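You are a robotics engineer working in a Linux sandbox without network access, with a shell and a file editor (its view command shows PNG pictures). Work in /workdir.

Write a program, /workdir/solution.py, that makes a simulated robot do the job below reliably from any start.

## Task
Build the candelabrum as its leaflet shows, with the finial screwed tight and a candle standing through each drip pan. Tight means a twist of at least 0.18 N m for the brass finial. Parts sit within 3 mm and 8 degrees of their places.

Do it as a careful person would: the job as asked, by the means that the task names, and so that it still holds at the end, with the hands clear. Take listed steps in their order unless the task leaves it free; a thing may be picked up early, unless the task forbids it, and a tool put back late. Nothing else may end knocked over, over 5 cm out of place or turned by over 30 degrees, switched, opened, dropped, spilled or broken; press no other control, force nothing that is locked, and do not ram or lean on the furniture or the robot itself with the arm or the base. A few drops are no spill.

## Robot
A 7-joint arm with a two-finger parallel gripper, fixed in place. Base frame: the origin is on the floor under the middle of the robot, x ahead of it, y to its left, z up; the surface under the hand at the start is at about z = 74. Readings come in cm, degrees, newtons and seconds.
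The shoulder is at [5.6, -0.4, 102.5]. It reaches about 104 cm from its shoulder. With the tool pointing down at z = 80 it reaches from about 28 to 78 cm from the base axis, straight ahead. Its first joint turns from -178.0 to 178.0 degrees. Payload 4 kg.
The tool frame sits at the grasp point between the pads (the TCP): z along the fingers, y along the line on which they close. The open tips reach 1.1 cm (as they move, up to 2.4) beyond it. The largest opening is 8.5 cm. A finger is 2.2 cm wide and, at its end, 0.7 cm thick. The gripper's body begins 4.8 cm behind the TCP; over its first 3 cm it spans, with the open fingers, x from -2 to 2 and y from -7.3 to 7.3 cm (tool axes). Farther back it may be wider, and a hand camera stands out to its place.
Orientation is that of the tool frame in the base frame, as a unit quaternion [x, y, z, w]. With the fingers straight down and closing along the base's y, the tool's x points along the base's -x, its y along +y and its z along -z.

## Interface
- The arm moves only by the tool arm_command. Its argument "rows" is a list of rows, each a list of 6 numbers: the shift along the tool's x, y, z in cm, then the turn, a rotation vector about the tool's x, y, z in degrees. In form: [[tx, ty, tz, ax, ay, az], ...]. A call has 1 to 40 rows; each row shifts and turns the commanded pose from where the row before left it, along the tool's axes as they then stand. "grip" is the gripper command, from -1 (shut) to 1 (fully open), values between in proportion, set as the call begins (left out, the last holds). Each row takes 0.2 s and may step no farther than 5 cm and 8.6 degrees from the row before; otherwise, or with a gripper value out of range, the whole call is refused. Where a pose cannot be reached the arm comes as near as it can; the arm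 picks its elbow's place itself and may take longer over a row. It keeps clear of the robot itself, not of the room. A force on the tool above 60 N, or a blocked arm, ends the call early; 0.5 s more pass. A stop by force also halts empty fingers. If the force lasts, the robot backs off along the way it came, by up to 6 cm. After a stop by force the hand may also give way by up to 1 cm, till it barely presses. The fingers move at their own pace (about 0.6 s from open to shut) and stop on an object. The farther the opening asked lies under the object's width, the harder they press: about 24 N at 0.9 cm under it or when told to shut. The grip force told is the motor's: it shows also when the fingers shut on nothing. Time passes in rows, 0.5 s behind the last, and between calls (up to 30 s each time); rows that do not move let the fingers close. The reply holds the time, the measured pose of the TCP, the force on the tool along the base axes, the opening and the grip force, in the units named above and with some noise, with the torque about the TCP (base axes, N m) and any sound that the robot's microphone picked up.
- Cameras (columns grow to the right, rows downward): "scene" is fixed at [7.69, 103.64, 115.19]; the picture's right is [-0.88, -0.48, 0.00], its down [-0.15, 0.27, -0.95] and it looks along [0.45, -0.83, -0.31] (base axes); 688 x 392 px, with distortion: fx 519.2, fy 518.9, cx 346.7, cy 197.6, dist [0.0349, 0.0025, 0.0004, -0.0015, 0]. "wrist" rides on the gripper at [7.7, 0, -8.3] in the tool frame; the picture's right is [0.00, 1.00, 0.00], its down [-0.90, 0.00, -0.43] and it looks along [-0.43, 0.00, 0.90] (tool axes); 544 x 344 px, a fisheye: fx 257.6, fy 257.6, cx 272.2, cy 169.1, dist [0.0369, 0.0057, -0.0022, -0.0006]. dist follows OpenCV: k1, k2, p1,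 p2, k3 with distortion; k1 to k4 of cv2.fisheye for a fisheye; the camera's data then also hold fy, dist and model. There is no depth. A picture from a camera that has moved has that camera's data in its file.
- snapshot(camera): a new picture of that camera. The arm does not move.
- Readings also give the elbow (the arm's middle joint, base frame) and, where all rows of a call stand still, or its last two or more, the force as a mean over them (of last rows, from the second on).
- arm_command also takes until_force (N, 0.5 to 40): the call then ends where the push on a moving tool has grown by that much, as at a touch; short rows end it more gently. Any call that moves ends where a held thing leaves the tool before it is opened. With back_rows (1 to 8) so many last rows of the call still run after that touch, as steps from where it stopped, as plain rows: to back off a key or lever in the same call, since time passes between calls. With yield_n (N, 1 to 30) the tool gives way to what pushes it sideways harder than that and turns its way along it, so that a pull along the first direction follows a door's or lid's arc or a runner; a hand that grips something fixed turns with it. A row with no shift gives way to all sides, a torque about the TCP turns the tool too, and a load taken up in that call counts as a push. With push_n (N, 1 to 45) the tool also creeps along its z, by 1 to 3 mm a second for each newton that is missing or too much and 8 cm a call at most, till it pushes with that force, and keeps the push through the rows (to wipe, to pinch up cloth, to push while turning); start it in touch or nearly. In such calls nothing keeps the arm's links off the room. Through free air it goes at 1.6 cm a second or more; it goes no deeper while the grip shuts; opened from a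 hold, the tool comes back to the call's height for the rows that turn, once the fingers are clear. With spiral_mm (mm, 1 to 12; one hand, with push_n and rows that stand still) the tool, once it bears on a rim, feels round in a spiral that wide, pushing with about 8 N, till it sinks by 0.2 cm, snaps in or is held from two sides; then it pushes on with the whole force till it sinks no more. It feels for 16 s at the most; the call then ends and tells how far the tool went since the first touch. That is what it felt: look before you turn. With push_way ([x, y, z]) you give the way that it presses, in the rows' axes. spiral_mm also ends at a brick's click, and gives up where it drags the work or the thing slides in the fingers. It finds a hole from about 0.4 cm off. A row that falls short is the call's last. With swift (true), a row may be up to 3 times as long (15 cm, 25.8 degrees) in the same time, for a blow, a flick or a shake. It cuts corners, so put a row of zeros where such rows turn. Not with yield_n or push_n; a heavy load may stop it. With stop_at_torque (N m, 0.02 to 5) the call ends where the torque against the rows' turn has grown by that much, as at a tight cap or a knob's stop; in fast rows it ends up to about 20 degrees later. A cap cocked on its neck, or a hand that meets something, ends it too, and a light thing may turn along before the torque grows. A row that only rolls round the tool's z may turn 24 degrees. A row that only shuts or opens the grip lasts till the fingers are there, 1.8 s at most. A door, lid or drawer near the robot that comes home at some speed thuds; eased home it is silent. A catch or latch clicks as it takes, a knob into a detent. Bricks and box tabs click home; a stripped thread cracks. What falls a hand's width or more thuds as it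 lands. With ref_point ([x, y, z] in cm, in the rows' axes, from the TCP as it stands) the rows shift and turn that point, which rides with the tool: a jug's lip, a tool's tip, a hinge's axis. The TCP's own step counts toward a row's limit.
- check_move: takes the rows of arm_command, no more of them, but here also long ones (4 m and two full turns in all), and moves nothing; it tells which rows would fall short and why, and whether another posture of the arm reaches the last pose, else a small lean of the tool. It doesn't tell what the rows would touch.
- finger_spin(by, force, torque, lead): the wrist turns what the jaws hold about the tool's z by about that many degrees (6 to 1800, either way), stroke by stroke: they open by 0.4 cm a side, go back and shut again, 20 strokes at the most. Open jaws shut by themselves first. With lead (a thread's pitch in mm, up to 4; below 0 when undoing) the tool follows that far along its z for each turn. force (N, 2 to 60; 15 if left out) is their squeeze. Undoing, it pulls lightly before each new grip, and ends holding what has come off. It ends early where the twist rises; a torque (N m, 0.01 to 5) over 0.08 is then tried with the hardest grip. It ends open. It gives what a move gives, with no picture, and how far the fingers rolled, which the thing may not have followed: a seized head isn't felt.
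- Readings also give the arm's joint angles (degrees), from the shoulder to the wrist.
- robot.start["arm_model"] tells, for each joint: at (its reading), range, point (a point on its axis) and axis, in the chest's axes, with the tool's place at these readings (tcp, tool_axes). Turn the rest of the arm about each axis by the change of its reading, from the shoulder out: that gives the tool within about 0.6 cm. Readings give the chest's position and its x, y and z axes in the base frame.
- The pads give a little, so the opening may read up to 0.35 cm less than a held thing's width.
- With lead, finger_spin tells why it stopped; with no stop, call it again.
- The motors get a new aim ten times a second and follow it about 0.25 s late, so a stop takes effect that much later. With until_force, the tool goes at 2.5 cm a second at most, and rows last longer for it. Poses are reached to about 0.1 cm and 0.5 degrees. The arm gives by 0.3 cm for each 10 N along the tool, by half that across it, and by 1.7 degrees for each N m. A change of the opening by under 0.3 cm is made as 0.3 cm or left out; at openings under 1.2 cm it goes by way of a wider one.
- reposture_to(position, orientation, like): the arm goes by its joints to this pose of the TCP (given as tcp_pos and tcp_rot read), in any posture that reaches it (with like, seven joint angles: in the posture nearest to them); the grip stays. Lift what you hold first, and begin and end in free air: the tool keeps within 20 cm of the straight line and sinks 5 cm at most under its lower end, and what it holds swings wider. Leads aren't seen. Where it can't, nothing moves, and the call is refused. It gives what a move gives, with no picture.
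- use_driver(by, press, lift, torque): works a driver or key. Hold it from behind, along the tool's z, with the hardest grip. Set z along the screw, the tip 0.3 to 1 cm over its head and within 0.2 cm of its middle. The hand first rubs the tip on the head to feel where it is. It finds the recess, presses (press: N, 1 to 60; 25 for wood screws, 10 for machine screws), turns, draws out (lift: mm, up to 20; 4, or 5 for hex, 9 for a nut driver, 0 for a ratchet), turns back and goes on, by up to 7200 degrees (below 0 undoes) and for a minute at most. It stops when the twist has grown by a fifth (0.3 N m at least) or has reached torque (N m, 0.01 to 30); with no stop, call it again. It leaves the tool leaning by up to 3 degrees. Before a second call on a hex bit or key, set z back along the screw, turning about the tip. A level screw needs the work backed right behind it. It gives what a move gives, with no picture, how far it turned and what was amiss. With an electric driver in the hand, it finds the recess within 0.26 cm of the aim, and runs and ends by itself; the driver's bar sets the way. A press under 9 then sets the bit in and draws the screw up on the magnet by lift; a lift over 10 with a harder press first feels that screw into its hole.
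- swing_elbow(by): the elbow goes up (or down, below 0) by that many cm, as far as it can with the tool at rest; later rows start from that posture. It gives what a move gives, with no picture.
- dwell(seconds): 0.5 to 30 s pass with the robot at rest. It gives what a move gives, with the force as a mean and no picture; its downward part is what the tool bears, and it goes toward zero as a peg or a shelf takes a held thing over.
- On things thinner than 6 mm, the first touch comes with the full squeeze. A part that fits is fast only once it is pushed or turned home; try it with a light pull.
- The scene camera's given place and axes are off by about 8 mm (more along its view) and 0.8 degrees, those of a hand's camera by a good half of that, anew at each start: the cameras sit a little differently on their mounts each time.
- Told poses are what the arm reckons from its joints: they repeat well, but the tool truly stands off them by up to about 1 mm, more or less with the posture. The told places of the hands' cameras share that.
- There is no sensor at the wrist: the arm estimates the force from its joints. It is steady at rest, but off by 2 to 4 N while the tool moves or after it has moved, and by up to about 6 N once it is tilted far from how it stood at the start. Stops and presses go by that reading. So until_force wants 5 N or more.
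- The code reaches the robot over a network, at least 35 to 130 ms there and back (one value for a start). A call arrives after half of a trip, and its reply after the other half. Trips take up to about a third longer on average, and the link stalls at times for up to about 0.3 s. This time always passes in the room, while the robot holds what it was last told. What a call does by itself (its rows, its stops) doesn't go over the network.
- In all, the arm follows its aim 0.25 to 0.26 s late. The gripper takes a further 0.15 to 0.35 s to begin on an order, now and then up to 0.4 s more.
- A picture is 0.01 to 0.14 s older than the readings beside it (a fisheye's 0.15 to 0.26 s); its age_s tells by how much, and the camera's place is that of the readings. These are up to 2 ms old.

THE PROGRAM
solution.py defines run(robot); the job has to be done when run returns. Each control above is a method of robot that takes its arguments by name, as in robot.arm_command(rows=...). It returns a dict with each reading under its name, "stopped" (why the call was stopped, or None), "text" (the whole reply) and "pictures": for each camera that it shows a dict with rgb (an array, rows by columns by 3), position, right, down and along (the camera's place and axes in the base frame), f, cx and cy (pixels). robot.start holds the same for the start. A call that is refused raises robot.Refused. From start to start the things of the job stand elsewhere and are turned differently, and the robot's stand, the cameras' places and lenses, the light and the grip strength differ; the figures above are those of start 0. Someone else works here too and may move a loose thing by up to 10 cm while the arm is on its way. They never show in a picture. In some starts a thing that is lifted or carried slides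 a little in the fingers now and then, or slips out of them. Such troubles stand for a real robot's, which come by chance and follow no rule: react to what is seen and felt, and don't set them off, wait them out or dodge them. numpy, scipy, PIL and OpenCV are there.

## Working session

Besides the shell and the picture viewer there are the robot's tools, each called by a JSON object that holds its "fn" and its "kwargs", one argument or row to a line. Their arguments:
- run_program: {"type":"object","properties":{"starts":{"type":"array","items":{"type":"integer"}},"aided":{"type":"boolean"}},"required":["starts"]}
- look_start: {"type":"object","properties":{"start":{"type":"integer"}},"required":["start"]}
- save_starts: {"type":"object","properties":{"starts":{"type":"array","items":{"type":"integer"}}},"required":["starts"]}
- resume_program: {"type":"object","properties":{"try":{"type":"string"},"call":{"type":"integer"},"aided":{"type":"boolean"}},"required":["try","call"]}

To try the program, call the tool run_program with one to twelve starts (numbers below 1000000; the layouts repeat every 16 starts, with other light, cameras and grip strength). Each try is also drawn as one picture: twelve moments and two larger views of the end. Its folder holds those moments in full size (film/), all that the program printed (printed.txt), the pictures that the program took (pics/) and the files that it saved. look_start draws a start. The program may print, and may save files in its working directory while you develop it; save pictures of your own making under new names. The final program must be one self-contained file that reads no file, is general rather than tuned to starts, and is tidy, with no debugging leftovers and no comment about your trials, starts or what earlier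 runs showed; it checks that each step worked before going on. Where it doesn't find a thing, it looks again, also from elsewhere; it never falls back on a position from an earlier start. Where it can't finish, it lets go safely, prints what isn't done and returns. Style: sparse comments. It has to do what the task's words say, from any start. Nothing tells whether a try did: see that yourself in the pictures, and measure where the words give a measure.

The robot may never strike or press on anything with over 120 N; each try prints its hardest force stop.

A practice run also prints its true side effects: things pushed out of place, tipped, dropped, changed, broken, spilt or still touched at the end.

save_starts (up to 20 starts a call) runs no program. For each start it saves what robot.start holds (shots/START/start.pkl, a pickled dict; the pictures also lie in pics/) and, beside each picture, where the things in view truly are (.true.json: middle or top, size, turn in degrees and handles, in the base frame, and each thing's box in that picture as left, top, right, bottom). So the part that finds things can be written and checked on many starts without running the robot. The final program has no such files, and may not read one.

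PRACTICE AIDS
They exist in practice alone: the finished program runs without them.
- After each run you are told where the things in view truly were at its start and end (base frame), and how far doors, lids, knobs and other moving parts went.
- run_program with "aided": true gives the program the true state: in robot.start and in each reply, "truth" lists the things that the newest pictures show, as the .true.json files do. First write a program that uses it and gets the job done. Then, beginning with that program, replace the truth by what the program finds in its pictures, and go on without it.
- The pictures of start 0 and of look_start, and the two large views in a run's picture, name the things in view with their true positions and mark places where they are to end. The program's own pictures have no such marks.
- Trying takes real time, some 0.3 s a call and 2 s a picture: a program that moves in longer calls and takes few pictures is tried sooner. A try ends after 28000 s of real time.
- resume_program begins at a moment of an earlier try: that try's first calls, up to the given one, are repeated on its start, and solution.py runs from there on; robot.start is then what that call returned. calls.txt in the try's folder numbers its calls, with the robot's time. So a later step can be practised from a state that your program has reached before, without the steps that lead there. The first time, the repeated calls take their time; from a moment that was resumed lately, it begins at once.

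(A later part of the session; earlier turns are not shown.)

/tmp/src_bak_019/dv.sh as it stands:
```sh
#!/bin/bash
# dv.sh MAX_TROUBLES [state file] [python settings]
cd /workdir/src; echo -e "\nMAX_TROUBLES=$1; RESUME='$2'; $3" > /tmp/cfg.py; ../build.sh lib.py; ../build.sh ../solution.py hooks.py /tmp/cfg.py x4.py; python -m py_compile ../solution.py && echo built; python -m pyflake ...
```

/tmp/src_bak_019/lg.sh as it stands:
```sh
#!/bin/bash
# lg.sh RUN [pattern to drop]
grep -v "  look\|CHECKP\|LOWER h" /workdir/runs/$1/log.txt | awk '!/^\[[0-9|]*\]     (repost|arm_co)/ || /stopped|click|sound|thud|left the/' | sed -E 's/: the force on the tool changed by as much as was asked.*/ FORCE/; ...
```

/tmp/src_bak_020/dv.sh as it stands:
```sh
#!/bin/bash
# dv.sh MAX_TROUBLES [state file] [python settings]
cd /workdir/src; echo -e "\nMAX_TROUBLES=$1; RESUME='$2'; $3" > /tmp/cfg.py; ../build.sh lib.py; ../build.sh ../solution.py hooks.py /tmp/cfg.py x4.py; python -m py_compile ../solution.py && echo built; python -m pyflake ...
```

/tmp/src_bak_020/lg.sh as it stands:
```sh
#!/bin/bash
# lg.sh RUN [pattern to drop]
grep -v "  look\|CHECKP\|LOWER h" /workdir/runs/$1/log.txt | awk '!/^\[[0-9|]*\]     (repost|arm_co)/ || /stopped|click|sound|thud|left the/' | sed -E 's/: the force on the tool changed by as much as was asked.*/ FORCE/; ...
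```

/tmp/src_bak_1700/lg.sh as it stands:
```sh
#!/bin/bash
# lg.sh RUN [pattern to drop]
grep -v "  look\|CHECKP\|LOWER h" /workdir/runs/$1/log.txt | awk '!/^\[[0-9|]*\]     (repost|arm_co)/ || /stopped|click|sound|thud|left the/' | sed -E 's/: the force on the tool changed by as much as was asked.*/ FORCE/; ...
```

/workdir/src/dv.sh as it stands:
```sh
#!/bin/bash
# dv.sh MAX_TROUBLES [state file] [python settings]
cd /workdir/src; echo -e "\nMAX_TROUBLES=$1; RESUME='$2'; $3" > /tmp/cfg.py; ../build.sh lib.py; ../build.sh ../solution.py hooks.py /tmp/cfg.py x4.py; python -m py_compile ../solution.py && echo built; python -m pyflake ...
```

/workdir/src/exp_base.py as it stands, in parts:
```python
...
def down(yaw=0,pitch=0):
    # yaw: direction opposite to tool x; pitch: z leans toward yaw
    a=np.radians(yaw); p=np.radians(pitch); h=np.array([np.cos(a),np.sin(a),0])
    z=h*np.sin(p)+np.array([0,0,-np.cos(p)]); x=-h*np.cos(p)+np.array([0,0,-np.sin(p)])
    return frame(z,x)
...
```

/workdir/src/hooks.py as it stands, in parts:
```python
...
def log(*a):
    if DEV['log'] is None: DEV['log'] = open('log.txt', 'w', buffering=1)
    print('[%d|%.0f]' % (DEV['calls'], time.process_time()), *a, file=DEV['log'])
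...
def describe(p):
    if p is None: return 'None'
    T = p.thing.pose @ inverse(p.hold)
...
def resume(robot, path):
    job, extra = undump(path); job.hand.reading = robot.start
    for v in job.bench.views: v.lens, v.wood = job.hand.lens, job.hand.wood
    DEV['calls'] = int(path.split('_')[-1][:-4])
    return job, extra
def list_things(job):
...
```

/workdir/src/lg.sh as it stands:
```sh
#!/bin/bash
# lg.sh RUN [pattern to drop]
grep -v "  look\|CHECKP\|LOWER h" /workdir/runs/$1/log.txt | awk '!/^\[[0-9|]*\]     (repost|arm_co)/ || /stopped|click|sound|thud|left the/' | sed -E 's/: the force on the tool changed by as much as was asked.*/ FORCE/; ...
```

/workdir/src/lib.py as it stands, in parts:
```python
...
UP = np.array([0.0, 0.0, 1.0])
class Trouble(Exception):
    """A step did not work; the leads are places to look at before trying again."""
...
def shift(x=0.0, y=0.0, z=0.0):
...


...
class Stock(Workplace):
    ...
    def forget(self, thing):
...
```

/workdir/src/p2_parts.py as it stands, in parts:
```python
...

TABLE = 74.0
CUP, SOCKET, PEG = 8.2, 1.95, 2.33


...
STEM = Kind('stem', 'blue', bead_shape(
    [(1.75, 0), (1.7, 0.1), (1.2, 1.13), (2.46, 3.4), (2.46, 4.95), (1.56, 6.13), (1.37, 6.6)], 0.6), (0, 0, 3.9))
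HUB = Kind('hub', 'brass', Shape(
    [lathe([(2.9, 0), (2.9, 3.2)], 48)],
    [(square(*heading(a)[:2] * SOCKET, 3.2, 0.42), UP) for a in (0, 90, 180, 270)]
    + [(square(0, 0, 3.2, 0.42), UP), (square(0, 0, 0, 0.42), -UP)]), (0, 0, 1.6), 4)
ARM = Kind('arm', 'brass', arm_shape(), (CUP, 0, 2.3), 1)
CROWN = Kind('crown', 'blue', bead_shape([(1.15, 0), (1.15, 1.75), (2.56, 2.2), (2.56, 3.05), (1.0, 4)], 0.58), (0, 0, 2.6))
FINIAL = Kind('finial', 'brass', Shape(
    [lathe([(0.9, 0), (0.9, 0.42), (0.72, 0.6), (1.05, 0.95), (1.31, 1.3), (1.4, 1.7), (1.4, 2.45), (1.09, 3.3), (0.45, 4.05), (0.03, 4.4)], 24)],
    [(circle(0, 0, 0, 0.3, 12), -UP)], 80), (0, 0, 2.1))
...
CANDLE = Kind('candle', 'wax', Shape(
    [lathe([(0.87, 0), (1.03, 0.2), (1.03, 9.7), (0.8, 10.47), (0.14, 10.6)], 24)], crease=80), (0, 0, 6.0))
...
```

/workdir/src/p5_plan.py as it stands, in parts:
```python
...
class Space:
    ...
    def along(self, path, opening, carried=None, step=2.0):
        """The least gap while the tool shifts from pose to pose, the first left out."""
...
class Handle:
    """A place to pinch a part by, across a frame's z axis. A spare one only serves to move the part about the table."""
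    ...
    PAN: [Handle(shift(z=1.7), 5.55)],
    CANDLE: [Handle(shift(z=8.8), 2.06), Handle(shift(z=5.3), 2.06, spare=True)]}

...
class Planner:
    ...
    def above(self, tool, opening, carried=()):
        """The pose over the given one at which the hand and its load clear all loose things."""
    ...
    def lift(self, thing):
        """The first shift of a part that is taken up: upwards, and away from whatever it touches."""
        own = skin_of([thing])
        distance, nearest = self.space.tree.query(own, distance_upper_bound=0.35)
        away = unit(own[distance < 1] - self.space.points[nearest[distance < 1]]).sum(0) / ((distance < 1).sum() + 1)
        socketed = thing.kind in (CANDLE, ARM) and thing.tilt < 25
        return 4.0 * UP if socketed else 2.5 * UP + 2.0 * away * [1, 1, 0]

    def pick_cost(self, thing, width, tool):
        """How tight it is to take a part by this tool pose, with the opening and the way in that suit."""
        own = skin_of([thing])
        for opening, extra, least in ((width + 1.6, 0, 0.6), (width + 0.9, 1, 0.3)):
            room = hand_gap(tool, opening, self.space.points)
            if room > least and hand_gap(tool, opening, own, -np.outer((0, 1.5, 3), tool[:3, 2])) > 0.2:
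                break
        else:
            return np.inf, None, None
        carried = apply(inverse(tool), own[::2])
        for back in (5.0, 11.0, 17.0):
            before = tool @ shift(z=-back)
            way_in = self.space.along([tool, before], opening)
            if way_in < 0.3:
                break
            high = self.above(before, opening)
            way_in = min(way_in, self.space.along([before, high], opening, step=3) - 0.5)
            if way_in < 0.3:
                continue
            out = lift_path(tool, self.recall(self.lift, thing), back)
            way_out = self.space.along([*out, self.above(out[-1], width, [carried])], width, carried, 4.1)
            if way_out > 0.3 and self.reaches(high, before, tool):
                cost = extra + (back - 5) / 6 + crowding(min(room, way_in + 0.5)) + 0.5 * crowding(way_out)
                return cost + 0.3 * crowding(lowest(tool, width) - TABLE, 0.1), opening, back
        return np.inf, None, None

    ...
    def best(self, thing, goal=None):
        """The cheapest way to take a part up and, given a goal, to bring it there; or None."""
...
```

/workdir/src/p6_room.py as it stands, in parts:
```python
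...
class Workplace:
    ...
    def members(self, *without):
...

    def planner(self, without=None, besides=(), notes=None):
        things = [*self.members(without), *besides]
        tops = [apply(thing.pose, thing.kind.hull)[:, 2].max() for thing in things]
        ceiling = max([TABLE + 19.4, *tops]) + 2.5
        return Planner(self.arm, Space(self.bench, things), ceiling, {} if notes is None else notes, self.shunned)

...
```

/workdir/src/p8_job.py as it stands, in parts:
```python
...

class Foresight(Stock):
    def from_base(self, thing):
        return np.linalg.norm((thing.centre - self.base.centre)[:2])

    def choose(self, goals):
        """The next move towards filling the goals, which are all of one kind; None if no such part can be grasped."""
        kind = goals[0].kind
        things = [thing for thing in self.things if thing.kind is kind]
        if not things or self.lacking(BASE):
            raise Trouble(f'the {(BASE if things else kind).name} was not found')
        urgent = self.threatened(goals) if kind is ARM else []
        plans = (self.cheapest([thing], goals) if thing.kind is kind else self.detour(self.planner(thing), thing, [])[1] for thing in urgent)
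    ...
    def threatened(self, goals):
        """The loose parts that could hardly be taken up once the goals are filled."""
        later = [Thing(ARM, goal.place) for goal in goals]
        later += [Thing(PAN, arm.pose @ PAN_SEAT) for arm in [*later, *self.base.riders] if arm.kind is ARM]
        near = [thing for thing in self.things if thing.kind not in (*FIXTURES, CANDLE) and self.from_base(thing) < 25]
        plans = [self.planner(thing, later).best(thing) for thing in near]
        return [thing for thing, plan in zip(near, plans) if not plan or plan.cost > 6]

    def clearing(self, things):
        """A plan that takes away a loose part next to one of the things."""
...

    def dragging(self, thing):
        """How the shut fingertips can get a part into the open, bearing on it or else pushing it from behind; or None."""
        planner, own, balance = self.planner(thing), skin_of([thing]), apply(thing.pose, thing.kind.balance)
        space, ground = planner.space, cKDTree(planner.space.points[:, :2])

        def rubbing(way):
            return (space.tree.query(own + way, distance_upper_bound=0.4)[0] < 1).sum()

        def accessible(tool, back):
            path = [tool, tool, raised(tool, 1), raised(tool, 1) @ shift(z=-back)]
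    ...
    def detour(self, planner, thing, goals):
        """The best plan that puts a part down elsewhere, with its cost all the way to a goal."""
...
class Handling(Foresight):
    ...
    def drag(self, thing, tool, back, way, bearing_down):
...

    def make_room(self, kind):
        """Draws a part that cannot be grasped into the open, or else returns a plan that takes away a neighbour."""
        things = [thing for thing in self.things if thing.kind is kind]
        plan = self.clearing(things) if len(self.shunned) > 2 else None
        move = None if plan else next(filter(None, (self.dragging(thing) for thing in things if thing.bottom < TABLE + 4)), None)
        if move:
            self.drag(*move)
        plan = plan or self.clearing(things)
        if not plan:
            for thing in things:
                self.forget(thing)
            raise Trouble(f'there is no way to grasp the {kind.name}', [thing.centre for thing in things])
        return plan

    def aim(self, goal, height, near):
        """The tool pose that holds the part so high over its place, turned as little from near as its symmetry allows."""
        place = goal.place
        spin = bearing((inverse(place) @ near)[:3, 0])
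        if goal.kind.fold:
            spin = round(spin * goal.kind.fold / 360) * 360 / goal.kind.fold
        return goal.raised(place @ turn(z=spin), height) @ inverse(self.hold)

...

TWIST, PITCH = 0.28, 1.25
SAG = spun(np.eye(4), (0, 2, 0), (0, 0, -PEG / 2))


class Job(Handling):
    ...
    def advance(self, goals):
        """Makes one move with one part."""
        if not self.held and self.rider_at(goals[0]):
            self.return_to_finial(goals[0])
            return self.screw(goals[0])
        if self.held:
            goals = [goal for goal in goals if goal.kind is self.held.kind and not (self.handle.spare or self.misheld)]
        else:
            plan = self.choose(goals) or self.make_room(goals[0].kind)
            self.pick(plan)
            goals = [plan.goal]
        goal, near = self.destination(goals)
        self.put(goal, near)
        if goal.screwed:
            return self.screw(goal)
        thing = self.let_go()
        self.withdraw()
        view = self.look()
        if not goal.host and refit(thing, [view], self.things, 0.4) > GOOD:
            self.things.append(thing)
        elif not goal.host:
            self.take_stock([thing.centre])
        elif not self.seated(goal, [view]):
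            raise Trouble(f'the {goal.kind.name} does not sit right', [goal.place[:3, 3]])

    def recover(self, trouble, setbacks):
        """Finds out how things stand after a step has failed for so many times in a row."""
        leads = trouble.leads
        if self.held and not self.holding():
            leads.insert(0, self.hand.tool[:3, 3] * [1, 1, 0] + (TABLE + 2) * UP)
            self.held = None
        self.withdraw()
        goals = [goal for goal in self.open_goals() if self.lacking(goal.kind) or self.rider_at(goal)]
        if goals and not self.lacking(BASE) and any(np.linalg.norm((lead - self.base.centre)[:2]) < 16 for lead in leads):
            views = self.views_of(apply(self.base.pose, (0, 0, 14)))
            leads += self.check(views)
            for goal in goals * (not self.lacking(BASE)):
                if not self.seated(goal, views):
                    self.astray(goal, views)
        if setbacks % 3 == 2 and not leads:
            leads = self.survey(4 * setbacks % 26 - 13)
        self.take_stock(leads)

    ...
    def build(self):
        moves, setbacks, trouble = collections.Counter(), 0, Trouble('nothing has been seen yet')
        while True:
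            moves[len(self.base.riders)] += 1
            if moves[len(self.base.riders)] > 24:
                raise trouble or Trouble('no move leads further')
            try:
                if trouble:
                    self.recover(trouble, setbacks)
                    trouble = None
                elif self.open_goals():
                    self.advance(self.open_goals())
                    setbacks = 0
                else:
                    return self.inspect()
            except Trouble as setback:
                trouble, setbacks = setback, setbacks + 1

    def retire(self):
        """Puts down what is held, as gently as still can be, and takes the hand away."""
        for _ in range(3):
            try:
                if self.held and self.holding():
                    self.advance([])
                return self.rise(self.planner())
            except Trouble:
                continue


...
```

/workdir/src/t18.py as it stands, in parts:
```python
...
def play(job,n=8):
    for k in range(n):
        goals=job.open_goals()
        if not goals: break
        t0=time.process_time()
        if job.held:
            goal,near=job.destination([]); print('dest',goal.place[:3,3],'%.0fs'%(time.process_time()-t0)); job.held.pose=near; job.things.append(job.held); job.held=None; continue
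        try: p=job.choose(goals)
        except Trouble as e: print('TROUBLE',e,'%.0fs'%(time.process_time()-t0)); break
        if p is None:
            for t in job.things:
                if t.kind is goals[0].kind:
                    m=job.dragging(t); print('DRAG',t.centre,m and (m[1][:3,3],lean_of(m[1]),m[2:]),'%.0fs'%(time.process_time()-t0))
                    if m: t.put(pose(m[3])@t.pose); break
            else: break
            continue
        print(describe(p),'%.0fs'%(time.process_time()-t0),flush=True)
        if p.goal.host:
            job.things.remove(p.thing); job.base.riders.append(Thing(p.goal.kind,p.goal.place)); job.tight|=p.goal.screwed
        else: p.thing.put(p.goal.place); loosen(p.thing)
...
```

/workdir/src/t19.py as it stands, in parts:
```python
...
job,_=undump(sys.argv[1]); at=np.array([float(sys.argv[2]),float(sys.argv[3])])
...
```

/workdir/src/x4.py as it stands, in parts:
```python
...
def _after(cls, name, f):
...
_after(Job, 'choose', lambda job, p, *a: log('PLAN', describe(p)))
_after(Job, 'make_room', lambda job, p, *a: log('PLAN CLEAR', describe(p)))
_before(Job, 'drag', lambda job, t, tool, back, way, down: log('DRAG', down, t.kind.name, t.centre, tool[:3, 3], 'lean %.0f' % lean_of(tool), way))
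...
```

```bash
cd /workdir/src; python - <<'E'
p='p5_plan.py'; s=open(p).read()
s=s.replace('''        socketed = thing.kind in (CANDLE, ARM) and thing.tilt < 25
        return 4.0 * UP if socketed else 2.5 * UP + 2.0 * away * [1, 1, 0]
''','''        if thing.kind in (STEM, HUB, CROWN) and thing.bottom > TABLE + 4:
            return max(ROD_TOP + 1 - thing.bottom, 2.5) * UP
        return 4.0 * UP if thing.kind in (CANDLE, ARM) and thing.tilt < 25 else 2.5 * UP + 2.0 * away * [1, 1, 0]
''')
s=s.replace('''            way_out = self.space.along([*out, self.above(out[-1], width, [carried])], width, carried, 4.1)
''','''            way_out = min(self.space.along(out[:2], width, carried, 20),
                          self.space.along([*out[1:], self.above(out[-1], width, [carried])], width, carried, 4.1))
''')
s=s.replace("Handle(shift(z=5.3), 2.06, spare=True)]}","*(Handle(shift(z=z), 2.06, spare=True) for z in (5.3, 2.0))]}")
open(p,'w').write(s)
p='p2_parts.py'; s=open(p).read()
s=s.replace("TABLE = 74.0\n","TABLE = 74.0\nROD_TOP = TABLE + 19.4\n"); open(p,'w').write(s)
p='p6_room.py'; s=open(p).read()
s=s.replace("max([TABLE + 19.4, *tops])","max([ROD_TOP, *tops])"); open(p,'w').write(s)
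p='p8_job.py'; s=open(p).read()
old=s[s.index("    def make_room(self, kind):"):s.index("    def aim(self")]
new='''    def make_room(self, kind):
        """Draws a part that cannot be grasped into the open, or else returns a plan that takes away what is in the way."""
        things = [thing for thing in self.things if thing.kind is kind]
        plan = self.clearing(things) or self.uncovering(things) if len(self.shunned) > 1 else None
        move = None if plan else next(filter(None, (self.dragging(thing) for thing in things if thing.bottom < TABLE + 4)), None)
        if move:
            self.drag(*move)
        plan = plan or self.clearing(things) or self.uncovering(things)
        if not plan:
            for thing in things:
                self.forget(thing)
            raise Trouble(f'there is no way to grasp the {kind.name}', [thing.centre for thing in things])
        return plan

'''
s=s.replace(old,new)
s=s.replace('''    def dragging(self, thing):
''','''    def uncovering(self, things):
        """Picks out a built-in arm without which one of the things could be grasped, and plans the first move to take it out."""
        if not any(rider.kind is FINIAL for rider in self.base.riders):
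            arms = [rider for rider in self.base.riders if rider.kind is ARM]
            self.in_the_way = next((arm for arm in arms for thing in things if self.planner(thing, arm).best(thing)), None)
        return self.undoing()

    def undoing(self):
        """A plan that takes off the arm that is in the way, or first the crown that holds it down."""
        if self.in_the_way not in self.base.riders:
            return None
        part = next((rider for rider in self.base.riders if rider.kind is CROWN), self.in_the_way)
        plan = self.detour(self.planner(part), part, [])[1]
        if plan:
            self.base.riders.remove(part)
            self.things.append(part)
        return plan

    def dragging(self, thing):
''')
s=s.replace('''class Foresight(Stock):
''','''class Foresight(Stock):
    in_the_way = None

''')
s=s.replace("plan = self.choose(goals) or self.make_room(goals[0].kind)","plan = self.undoing() or self.choose(goals) or self.make_room(goals[0].kind)")
s=s.replace("        leads = trouble.leads\n","        leads, self.in_the_way = trouble.leads, None\n")
s=s.replace("self.planner(thing, later).best(thing)","self.planner(thing, besides=later).best(thing)")
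open(p,'w').write(s)
p='p6_room.py'; s=open(p).read()
s=s.replace('''    def planner(self, without=None, besides=(), notes=None):
        things = [*self.members(without), *besides]''','''    def planner(self, *without, besides=(), notes=None):
        things = [*self.members(*without), *besides]'''); open(p,'w').write(s)
s=open('t18.py').read()
s=s.replace("try: p=job.choose(goals)","try: p=job.undoing() or job.choose(goals) or (os.environ.get('UNC') and job.uncovering([t for t in job.things if t.kind is goals[0].kind])) or None"); open('t18.py','w').write(s)
s=open('x4.py').read()
s=s.replace("_after(Job, 'make_room'","_after(Job, 'undoing', lambda job, p: p and log('PLAN UNDO', describe(p)))\n_after(Job, 'make_room'"); open('x4.py','w').write(s)
E
grep -n "planner(" p*.py | grep -v "planner()" ; ./dv.sh 14 "" ""; UNC=1 python t18.py ../runs/021_start42/state_498.pkl 9
```

```text
p6_room.py:22:    def planner(self, *without, besides=(), notes=None):
p8_job.py:40:        plans = (self.cheapest([thing], goals) if thing.kind is kind else self.detour(self.planner(thing), thing, [])[1] for thing in urgent)
p8_job.py:48:        plans = [self.planner(thing, besides=later).best(thing) for thing in near]
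p8_job.py:54:        plans = (self.detour(self.planner(other), other, [])[1] for distance, other in sorted(near, key=cost_of)
p8_job.py:62:            self.in_the_way = next((arm for arm in arms for thing in things if self.planner(thing, arm).best(thing)), None)
p8_job.py:70:        plan = self.detour(self.planner(part), part, [])[1]
p8_job.py:78:        planner, own, balance = self.planner(thing), skin_of([thing]), apply(thing.pose, thing.kind.balance)
p8_job.py:117:        planners = [self.planner(thing, notes=notes) for thing in things]
p8_job.py:577:        cost, place = self.planner(self.rider_at(goal)).placing(goal, handle.width, hold, hand.joints)
built
crown at [ 59.74 -11.73  90.8 ] tilt 0 cost 0.6 (pick lean 0 roll 0, o1.6, b5) -> park [ 39.91 -35.51  74.  ] tilt 0 0s
arm at [ 70.02 -12.13  90.17] tilt 2 cost 3.2 (pick lean 40 roll 2, o1.6, b5) -> park [40.19 42.12 74.61] tilt 85 4s
finial at [ 69.17 -10.6   75.38] tilt 90 cost 4.3 (pick lean -0 roll 0, o1.6, b5) -> park [40.01  9.39 75.39] tilt 90 1s
arm at [31.99 40.03 75.53] tilt 85 cost 2.2 (pick lean -45 roll -0, o1.6, b5) -> GOAL 0s
crown at [ 39.91 -35.51  76.6 ] tilt 0 cost 2.4 (pick lean 40 roll 0, o1.6, b5) -> GOAL 0s
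finial at [41.82 10.44 75.39] tilt 90 cost 5.6 (pick lean -20 roll 0, o1.6, b5) -> park [41.91 10.49 74.  ] tilt 0 0s
finial at [41.91 10.49 76.1 ] tilt 0 cost 0.6 (pick lean 0 roll 0, o1.6, b5) -> GOAL 0s
drip pan at [41.56 -4.89 75.2 ] tilt 0 cost 0.8 (pick lean 0 roll -0, o1.6, b5) -> GOAL 1s
drip pan at [ 39.84 -19.41  75.2 ] tilt 0 cost 0.8 (pick lean 0 roll 0, o1.6, b5) -> GOAL 1s
rss 192
```

```bash
cd /workdir/src; ./dv.sh 14 "" ""; timeout 500 python smoke.py 2>&1 | tail -13; ./dv.sh 8 /workdir/runs/021_start42/state_498.pkl ""; sed -n '496,500p' ../runs/021_start42/calls.txt | cut -c1-150
```

```text
built
advance Trouble the finial does not go home
False 7
advance2 None
unscrew Trouble the finial does not screw down
retire None
inspect Trouble the finished piece does not look right
recover None
coax None
candle Trouble the candle does not go home
drag Trouble the arm lay too tight to be grasped
rec None
['marble base', 'rack', 'crown', 'candle', 'candle', 'candle', 'candle', 'drip pan', 'drip pan', 'drip pan', 'drip pan', 'finial', 'arm', 'arm']
built
496 950.0 s reposture_to
497 951.1 s dwell
498 951.2 s snapshot
499 961.3 s reposture_to
500 965.3 s reposture_to
```

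{"fn": "resume_program", "kwargs": {
  "try": "021_start42",
  "call": 498,
  "aided": true
}}

```text
start 42: the program ran to its end; ended at 986 s after 21 calls; force stops 0; side effects: gd crown is still touched; picture: runs/022_start42/film.png
truly, at the start (base frame, cm): marble base middle [60.0, -11.9, 83.7], turned 175.0 degrees; blue glass stem middle [41.0, 3.4, 77.3], turned 96.0 degrees; brass arm hub middle [66.6, 7.9, 75.6], turned -166.0 degrees; blue glass crown middle [64.4, -27.7, 76.0], turned 111.0 degrees; brass candle arm middle [56.9, 12.9, 76.7], turned -112.0 degrees; glass drip pan middle [41.7, -5.0, 75.0], turned -77.0 degrees; short yellow candle middle [52.2, 22.9, 80.7], turned -92.0 degrees; brass candle arm middle [54.5, 30.9, 75.9], turned -44.0 degrees; glass drip pan middle [40.0, -19.6, 75.0], turned -65.0 degrees; short yellow candle middle [58.2, 22.7, 80.7], turned -92.0 degrees; brass candle arm middle [41.1, 32.6, 76.7], turned 136.0 degrees; glass drip pan middle [76.3, -33.8, 75.0], turned 18.0 degrees; short yellow candle middle [64.2, 22.5, 80.7], turned -92.0 degrees; brass candle arm middle [70.7, 33.2, 77.5], turned -23.0 degrees; glass drip pan middle [54.7, -41.4, 75.0], turned 12.0 degrees; short yellow candle middle [70.2, 22.3, 80.7], turned -92.0 degrees
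truly, at the end (base frame, cm): marble base middle [60.0, -11.8, 83.7], turned 175.0 degrees; blue glass stem middle [60.0, -11.8, 81.7], turned 41.0 degrees; brass arm hub middle [60.0, -11.8, 86.6], turned 178.0 degrees; blue glass crown middle [40.0, -35.7, 98.0], turned 82.0 degrees; brass candle arm middle [66.5, -12.1, 88.7], turned -2.0 degrees; glass drip pan middle [41.7, -5.0, 75.0], turned -77.0 degrees; short yellow candle middle [52.2, 22.9, 80.7], turned -92.0 degrees; brass candle arm middle [53.5, -11.6, 88.7], turned 178.0 degrees; glass drip pan middle [40.0, -19.6, 75.0], turned -65.0 degrees; short yellow candle middle [58.2, 22.7, 80.7], turned -92.0 degrees; brass candle arm middle [60.2, -5.3, 88.7], turned 88.0 degrees; glass drip pan middle [76.3, -33.8, 75.0], turned 18.0 degrees; short yellow candle middle [64.2, 22.5, 80.7], turned -92.0 degrees; brass candle arm middle [59.8, -18.3, 88.7], turned -92.0 degrees; glass drip pan middle [54.7, -41.4, 75.0], turned 12.0 degrees; short yellow candle middle [70.2, 22.3, 80.7], turned -92.0 degrees
riders 6 troubles -1 cpu 5 rss 234
```

```bash
cd /workdir/src; cut -c1-220 ../runs/022_start42/log.txt | tail -45
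```

```text
[510|3]   look 2
[511|4]     arm_co {'rows': 2} t973 [ 59.93 -11.93  94.92] F [-1.   1.6  1.3] M [-0.47 -0.35  0.2 ] o 6.67 g 0.1   
[512|4]     arm_co {'rows': 9, 'until_force': 9} t976 [ 59.83 -11.85  91.36] F [0.  3.  3.1] M [-0.5   0.01  0.  ] o 6.67 g 0.0   
[513|4]     arm_co {'rows': 2, 'grip': -1.0} t978 [ 59.83 -11.85  91.4 ] F [-0.6  3.   3. ] M [-0.5  -0.05  0.02] o 5.13 g 37.8  mean force: [-0.3, 2.96, 3.29] 
[514|4]     arm_co {'rows': 2, 'grip': -1.0} t978 [ 59.83 -11.85  91.4 ] F [-0.3  3.1  3.3] M [-0.51 -0.01  0.01] o 5.13 g 37.4  mean force: [-0.41, 3.01, 3.29] 
[515|4]     arm_co {'rows': 7} t980 [ 59.77 -11.82  97.68] F [-0.6  2.3  0.6] M [-0.5  -0.09 -0.06] o 5.13 g 37.6   
[515|4] PICKED moved [-0.03  0.03 -0.03] open 5.13
[515|4] PUT crown [ 39.91 -35.51  74.  ] lean -0
[515|4] CHECKPOINT 515
[516|4]     arm_co {'rows': 1} t982 [ 59.79 -11.82  99.16] F [-2.9  3.8 -1. ] M [-0.59 -0.37  0.11] o 5.13 g 37.6   
[517|4]     repost {} t984 [ 39.84 -35.49  99.26] F [-1.   2.   0.3] M [-0.39 -0.1   0.04] o 5.13 g 37.6   [-46.  27.   1.  81.  -0.  72.  17.]
[519|4]   look 3
[519|5]   held q 0.58  d [-0.06  0.05 -0.11] [-0.01 -0.65 -0.03] tilt 0.7 true 0 [ 0.18 -0.24  0.03]
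[519|5] Traceback (most recent call last):
  File "solution.py", line 2601, in run
    job.build()
    ~~~~~~~~~^^
  File "solution.py", line 2393, in build
    self.advance(self.open_goals())
    ~~~~~~~~~~~~^^^^^^^^^^^^^^^^^^^
  File "solution.py", line 2536, in g
    f(self, *a, **k); return g0(self, *a, **k)
                             ~~^^^^^^^^^^^^^^^
  File "solution.py", line 2341, in advance
    self.put(goal, near)
    ~~~~~~~~^^^^^^^^^^^^
  File "solution.py", line 2536, in g
    f(self, *a, **k); return g0(self, *a, **k)
                             ~~^^^^^^^^^^^^^^^
  File "solution.py", line 2150, in put
    self.sight(goal)
    ~~~~~~~~~~^^^^^^
  File "solution.py", line 2531, in g
    r = g0(self, *a, **k); f(self, r, *a, **k); return r
                           ~^^^^^^^^^^^^^^^^^^
  File "solution.py", line 2553, in <lambda>
    _after(Job, 'sight', lambda job, r, goal: (log('  sight base', job.base.pose[:3, 3], 'yaw %.1f' % bearing(job.base.pose[:3, 0]), 'q %.2f' % quality(job.base), 'goal', goal.place[:3, 3]), flush_view(job)))
                                                                                                                                                ~~~~~~~^^^^^^^^^^
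  File "solution.py", line 2556, in quality
    q = _quality(thing); DEV.setdefault('qs', []).append((q, thing.pose[:3, 3].copy(), thing.tilt)); del DEV['qs'][:-2]
  File "solution.py", line 889, in quality
    contrast = np.concatenate([edges.contrast[edges.rim] for edges in thing.matches])
                               ^^^^^^^^^^^^^^
AttributeError: 'NoneType' object has no attribute 'contrast'
```

```bash
cd /workdir/src; python - <<'E'
s=open('hooks.py').read()
s=s.replace("    for v in job.bench.views: v.lens","    for t in job.members(): t.matches = []\n    for v in job.bench.views: v.lens"); open('hooks.py','w').write(s)
E
./dv.sh 8 /workdir/runs/021_start42/state_498.pkl ""
```

```text
built
```

{"fn": "resume_program", "kwargs": {
  "try": "021_start42",
  "call": 498,
  "aided": true
}}

```text
start 42: the program ran to its end; ended at 1987 s after 501 calls; force stops 0; side effects: none; picture: runs/023_start42/film.png
truly, at the start (base frame, cm): marble base middle [60.0, -11.9, 83.7], turned 175.0 degrees; blue glass stem middle [41.0, 3.4, 77.3], turned 96.0 degrees; brass arm hub middle [66.6, 7.9, 75.6], turned -166.0 degrees; blue glass crown middle [64.4, -27.7, 76.0], turned 111.0 degrees; brass candle arm middle [56.9, 12.9, 76.7], turned -112.0 degrees; glass drip pan middle [41.7, -5.0, 75.0], turned -77.0 degrees; short yellow candle middle [52.2, 22.9, 80.7], turned -92.0 degrees; brass candle arm middle [54.5, 30.9, 75.9], turned -44.0 degrees; glass drip pan middle [40.0, -19.6, 75.0], turned -65.0 degrees; short yellow candle middle [58.2, 22.7, 80.7], turned -92.0 degrees; brass candle arm middle [41.1, 32.6, 76.7], turned 136.0 degrees; glass drip pan middle [76.3, -33.8, 75.0], turned 18.0 degrees; short yellow candle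 middle [64.2, 22.5, 80.7], turned -92.0 degrees; brass candle arm middle [70.7, 33.2, 77.5], turned -23.0 degrees; glass drip pan middle [54.7, -41.4, 75.0], turned 12.0 degrees; short yellow candle middle [70.2, 22.3, 80.7], turned -92.0 degrees
truly, at the end (base frame, cm): marble base middle [60.0, -11.8, 83.7], turned 175.0 degrees; blue glass stem middle [60.0, -11.8, 81.7], turned 41.0 degrees; brass arm hub middle [60.0, -11.8, 86.6], turned 178.0 degrees; blue glass crown middle [60.0, -11.7, 90.2], turned 154.0 degrees; brass candle arm middle [66.5, -12.1, 88.7], turned -2.0 degrees; glass drip pan middle [49.7, -11.3, 91.9], turned -80.0 degrees; short yellow candle middle [60.4, -1.5, 94.9], turned -144.0 degrees; brass candle arm middle [53.5, -11.5, 88.7], turned 178.0 degrees; glass drip pan middle [59.6, -22.1, 91.9], turned -48.0 degrees; short yellow candle middle [70.4, -12.2, 95.0], turned -136.0 degrees; brass candle arm middle [60.2, -5.3, 88.7], turned 88.0 degrees; glass drip pan middle [60.4, -1.4, 91.9], turned 77.0 degrees; short yellow candle middle [49.6, -11.3, 95.0], turned -128.0 degrees; brass candle arm middle [59.7, -18.3, 88.7], turned -92.0 degrees; glass drip pan middle [70.3, -12.2, 91.9], turned 55.0 degrees; short yellow candle middle [59.6, -22.2, 94.9], turned -153.0 degrees
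riders 16 troubles -1 cpu 114 rss 263
```

```bash
cd /workdir/src; W=150 ./lg.sh 023_start42 | grep "TROUBLE\|GONE\|COAX\|NOT SEAT\|DRAG\|UNDO\|CLEAR\|SPARE\|DONE\|SURVEY"; python - <<'E'
p='p8_job.py'; s=open(p).read()
s=s.replace('''            except Trouble as setback:
                trouble, setbacks = setback, setbacks + 1
''','''            except SETBACKS as setback:
                trouble, setbacks = Trouble(str(setback), getattr(setback, 'leads', ())), setbacks + 1
''')
s=s.replace('''            except Trouble:
                continue
''','''            except SETBACKS:
                continue
''')
s=s.replace('''TWIST, PITCH = 0.28, 1.25
''','''TWIST, PITCH = 0.28, 1.25
SETBACKS = (Trouble, ValueError, LookupError)
''')
open(p,'w').write(s)
s=open('x4.py').read()
s=s.replace("        job.build()\n","""        if globals().get('PUSH'):
            for k in range(2):
                t = next(t for t in job.things if t.kind is FINIAL)
                try: job.drag(*job.dragging(t))
                except Trouble as e: job.recover(e, 1); Job.recover(job, e, 1) if k == 0 else None; list_things(job)
            return
        job.build()
""")
open('x4.py','w').write(s)
E
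./dv.sh 8 /workdir/runs/021_start42/state_369.pkl "PUSH=1"
```

```text
[500|3] PLAN UNDO crown at [ 59.74 -11.73 90.8 ] tilt 0 cost 0.6 (pick lean 0 roll 0, o1.6, b5) -> park [ 39.91 -35.51 74. ] tilt 0
[500|3] PLAN CLEAR crown at [ 59.74 -11.73 90.8 ] tilt 0 cost 0.6 (pick lean 0 roll 0, o1.6, b5) -> park [ 39.91 -35.51 74. ] tilt 0
[531|12] PLAN UNDO arm at [ 70.02 -12.13 90.17] tilt 2 cost 3.2 (pick lean 40 roll 2, o1.6, b5) -> park [40.19 42.12 74.61] tilt 85
[651|29] COAXED rock h -0.03
[714|37] COAXED grope h 0.56
[999|114] DONE
built
```

{"fn": "resume_program", "kwargs": {
  "try": "021_start42",
  "call": 369,
  "aided": true
}}

```text
start 42: the program ran to its end; ended at 844 s after 51 calls; force stops 0; side effects: none; picture: runs/024_start42/film.png
truly, at the start (base frame, cm): marble base middle [60.0, -11.9, 83.7], turned 175.0 degrees; blue glass stem middle [41.0, 3.4, 77.3], turned 96.0 degrees; brass arm hub middle [66.6, 7.9, 75.6], turned -166.0 degrees; blue glass crown middle [64.4, -27.7, 76.0], turned 111.0 degrees; brass candle arm middle [56.9, 12.9, 76.7], turned -112.0 degrees; glass drip pan middle [41.7, -5.0, 75.0], turned -77.0 degrees; short yellow candle middle [52.2, 22.9, 80.7], turned -92.0 degrees; brass candle arm middle [54.5, 30.9, 75.9], turned -44.0 degrees; glass drip pan middle [40.0, -19.6, 75.0], turned -65.0 degrees; short yellow candle middle [58.2, 22.7, 80.7], turned -92.0 degrees; brass candle arm middle [41.1, 32.6, 76.7], turned 136.0 degrees; glass drip pan middle [76.3, -33.8, 75.0], turned 18.0 degrees; short yellow candle middle [64.2, 22.5, 80.7], turned -92.0 degrees; brass candle arm middle [70.7, 33.2, 77.5], turned -23.0 degrees; glass drip pan middle [54.7, -41.4, 75.0], turned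 12.0 degrees; short yellow candle middle [70.2, 22.3, 80.7], turned -92.0 degrees
truly, at the end (base frame, cm): marble base middle [60.0, -11.9, 83.7], turned 175.0 degrees; blue glass stem middle [60.0, -11.8, 81.7], turned 40.0 degrees; brass arm hub middle [60.0, -11.8, 86.6], turned 178.0 degrees; blue glass crown middle [60.0, -11.8, 90.2], turned 155.0 degrees; brass candle arm middle [66.5, -12.1, 88.7], turned -2.0 degrees; glass drip pan middle [41.7, -5.0, 75.0], turned -77.0 degrees; short yellow candle middle [52.2, 22.9, 80.7], turned -92.0 degrees; brass candle arm middle [53.5, -11.6, 88.7], turned 178.0 degrees; glass drip pan middle [40.0, -19.6, 75.0], turned -65.0 degrees; short yellow candle middle [58.2, 22.7, 80.7], turned -92.0 degrees; brass candle arm middle [60.2, -5.3, 88.7], turned 88.0 degrees; glass drip pan middle [76.3, -33.8, 75.0], turned 18.0 degrees; short yellow candle middle [64.2, 22.5, 80.7], turned -92.0 degrees; brass candle arm middle [59.7, -18.4, 88.7], turned -92.0 degrees; glass drip pan middle [54.7, -41.4, 75.0], turned 12.0 degrees; short yellow candle middle [70.2, 22.3, 80.7], turned -92.0 degrees
```

```bash
cd /workdir/src; W=170 ./lg.sh 024_start42 | grep "DRAG\|finial\|TROUBLE\|Trace" | head -50; ls /workdir/runs | tail -5
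```

```text
[371|12] DRAG False finial [ 39.52 -35.34 75.39] [ 36.53 -35.26 76.94] lean 0 [4. 0. 0.]
[381|13] TROUBLE the finial lay too tight to be grasped [array([ 43.52, -35.34, 75.39])]
[396|16] thing finial [ 43.08 -35.24 75.39] tilt 91 q 0.60
[396|29] DRAG False finial [ 43.08 -35.24 75.39] [ 41.69 -38.51 76.94] lean 0 [1.53 3.7 0. ]
[406|30] TROUBLE the finial lay too tight to be grasped [array([ 44.61, -31.54, 75.39])]
[420|34] thing finial [ 44.76 -32.61 75.38] tilt 91 q 0.62
021_start45
021_start47
022_start42
023_start42
024_start42
```

```bash
cd /workdir/src; cat dv.sh; cat lg.sh; cat ../build.sh; wc -l p*_*.py; cat x4.py
```

```text
#!/bin/bash
# dv.sh MAX_TROUBLES [state file] [python settings]
cd /workdir/src; echo -e "\nMAX_TROUBLES=$1; RESUME='$2'; $3" > /tmp/cfg.py; ../build.sh lib.py; ../build.sh ../solution.py hooks.py /tmp/cfg.py x4.py; python -m py_compile ../solution.py && echo built; python -m pyflakes lib.py 2>/dev/null
#!/bin/bash
# lg.sh RUN [pattern to drop]
grep -v "  look\|CHECKP\|LOWER h" /workdir/runs/$1/log.txt | awk '!/^\[[0-9|]*\]     (repost|arm_co)/ || /stopped|click|sound|thud|left the/' | sed -E 's/: the force on the tool changed by as much as was asked.*/ FORCE/; s/  +/ /g' | grep -v "${2:-XXXX}" | cut -c1-${W:-170}
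#!/bin/bash
# usage: build.sh out [extra files]
cd /workdir/src; out=$1; shift
cat $(ls p[0-9]*_*.py | sort -t_ -k1.2,1.2 -k1.3,1.3 | python -c "
import sys,re
n=[l.strip() for l in sys.stdin]
print(' '.join(sorted(n,key=lambda f:re.match(r'p(\d+)',f).group(1).ljust(2,'0'))))") "$@" > $out
   215 p1_geometry.py
   158 p2_parts.py
   285 p35_find.py
   274 p3_vision.py
   172 p4_arm.py
   353 p5_plan.py
   129 p6_room.py
   150 p7_stock.py
   684 p8_job.py
  2420 total

# ---- dev run
def tr(thing):
    best = None
    for t in DEV.get('truth') or []:
        d = np.array(t.get('centre', [0, 0, 0])) - apply(thing.pose, thing.shape.middle + [0, 0, 0.2 * (thing.kind is CANDLE)])
        if thing.kind.name.split()[-1] in t['name'] and (best is None or np.linalg.norm(d) < np.linalg.norm(best)): best = d; tt = t.get('tilt')
    return '' if best is None else 'true %s %s' % (tt, best)
def _after(cls, name, f):
    g0 = getattr(cls, name)
    def g(self, *a, **k):
        r = g0(self, *a, **k); f(self, r, *a, **k); return r
    setattr(cls, name, g)
def _before(cls, name, f):
    g0 = getattr(cls, name)
    def g(self, *a, **k):
        f(self, *a, **k); return g0(self, *a, **k)
    setattr(cls, name, g)
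_after(Job, 'choose', lambda job, p, *a: log('PLAN', describe(p)))
_after(Job, 'undoing', lambda job, p: p and log('PLAN UNDO', describe(p)))
_after(Job, 'make_room', lambda job, p, *a: log('PLAN CLEAR', describe(p)))
_before(Job, 'drag', lambda job, t, tool, back, way, down: log('DRAG', down, t.kind.name, t.centre, tool[:3, 3], 'lean %.0f' % lean_of(tool), way))
_after(Job, 'astray', lambda job, r, goal, views: log('ASTRAY', goal.kind.name, 'lacking', job.lacking(goal.kind)))
_rh = Job.refit_held
def _rh2(job, view):
    g = job.grasped; q = _rh(job, view); c = job.handle.centre
    log('  held q %.2f' % q, 'SLID' if np.linalg.norm(apply(job.hold, c) - apply(g, c)) > 0.2 or gap(g, job.hold)[1] > 3 else '', 'd', apply(job.hold, c) - apply(g, c), rotation_between(g, job.hold), 'tilt %.1f' % job.held.tilt, tr(job.held)); flush_view(job)
    return q
Job.refit_held = _rh2
_before(Job, 'advance', lambda job, goals: checkpoint(job))
_before(Job, 'put', lambda job, goal, near: (log('PUT', goal.kind.name, goal.place[:3, 3], 'lean %.0f' % lean_of(near @ inverse(job.hold))), checkpoint(job)))
_after(Job, 'lower', lambda job, r, goal: log('LOWERED h %.2f' % job.height_over(goal)))
_after(Job, 'urge', lambda job, r, goal, means: log('COAXED', means.__name__, 'h %.2f' % job.height_over(goal)))
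_after(Job, 'sight', lambda job, r, goal: (log('  sight base', job.base.pose[:3, 3], 'yaw %.1f' % bearing(job.base.pose[:3, 0]), 'q %.2f' % quality(job.base), 'goal', goal.place[:3, 3]), flush_view(job)))
_quality = quality
def quality(thing):
    q = _quality(thing); DEV.setdefault('qs', []).append((q, thing.pose[:3, 3].copy(), thing.tilt)); del DEV['qs'][:-2]
    return q
_after(Job, 'seen_at', lambda job, r, goal, views: log('  seen', goal.kind.name, r and '%.2f' % r, *['(q %.2f off %s tilt %.1f)' % (q, p - goal.place[:3, 3], t) for q, p, t in DEV['qs']]))
_after(Job, 'seated', lambda job, r, goal, views: (log('SEATED' if r else 'NOT SEATED', goal.kind.name), flush_view(job)))
_after(Job, 'take_stock', lambda job, r, *a, **k: (log('STOCK lacking', [k.name for k in KIT if job.lacking(k)]), flush_view(job)))
_before(Job, 'survey', lambda job, o: log('SURVEY', o))
_after(Job, 'check', lambda job, r, views: r and log('  GONE', r))
_after(Job, 'pick', lambda job, r, p: log('PICKED moved', inverse(job.hold)[:3, 3] - inverse(p.hold)[:3, 3], 'open %.2f' % job.hand.opening))
def _recover(job, trouble, n):
    log('TROUBLE', trouble, trouble.leads)
    DEV['troubles'] = DEV.get('troubles', 0) + 1
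    if DEV['troubles'] > MAX_TROUBLES: raise SystemExit
_before(Job, 'recover', _recover)
START = int(os.getcwd().split('start')[-1]) if 'start' in os.getcwd() else -1
if START in globals().get('INJECT', ()):
    _aim = Job.aim; rng = np.random.default_rng(START); ERR = {}
    def aim(job, goal, height, near):
        T = _aim(job, goal, height, near); n = len(job.base.riders)
        if not goal.host or DEV.get('troubles', 0) > DEV.setdefault(('t', n), DEV.get('troubles', 0)): return T
        if n not in ERR:
            way = heading(rng.uniform(0, 360))
            ERR[n] = (way * 0.3, 0 * UP) if goal.kind is not ARM and goal.kind is not HUB or n % 2 == START // 2 % 2 else (0 * UP, way * 3.5 if goal.kind is ARM else 9 * UP)
            log('INJECT', ERR[n])
        return pose(ERR[n][0]) @ spun(T, ERR[n][1], apply(T @ job.hold, (0, 0, -PEG * (goal.kind is ARM))))
    Job.aim = aim
def _torque(job, r, goal):
    hand = job.hand; out = []
    if not job.tight: return
    for a in (-8, 4, 4): hand.follow([hand.tool @ turn(z=a)])
    hand.do('dwell', seconds=0.6); m0 = hand.reading['wrist_torque'][2]
    hand.grip(0)
    for k in range(8):
        hand.do('arm_command', rows=[[0, 0, 0, 0, 0, 0.5]]); hand.do('dwell', seconds=0.6); out.append(hand.reading['wrist_torque'][2] - m0)
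        if abs(out[-1]) > 0.3: break
    hand.grip(4.2); log('TORQUES', np.array(out))
if globals().get('MEASURE'): _after(Job, 'screw', _torque)
def run(robot):
    DEV['robot'] = spy = Spy(robot)
    try:
        if RESUME:
            job, _ = resume(spy, RESUME)
            job.view = job.hand.look()
            job.recover = lambda t, g: job.__dict__.pop('recover')
        else:
            job = Job(spy)
        if globals().get('PUSH'):
            for k in range(2):
                t = next(t for t in job.things if t.kind is FINIAL)
                try: job.drag(*job.dragging(t))
                except Trouble as e: job.recover(e, 1); Job.recover(job, e, 1) if k == 0 else None; list_things(job)
            return
        job.build()
        log('DONE')
    except (Exception, SystemExit):
        log(traceback.format_exc())
    print('riders', len(job.base.riders), 'troubles', DEV.get('troubles', 0) - 1, 'cpu %.0f' % time.process_time(), 'rss', __import__('resource').getrusage(0).ru_maxrss // 1024)
```

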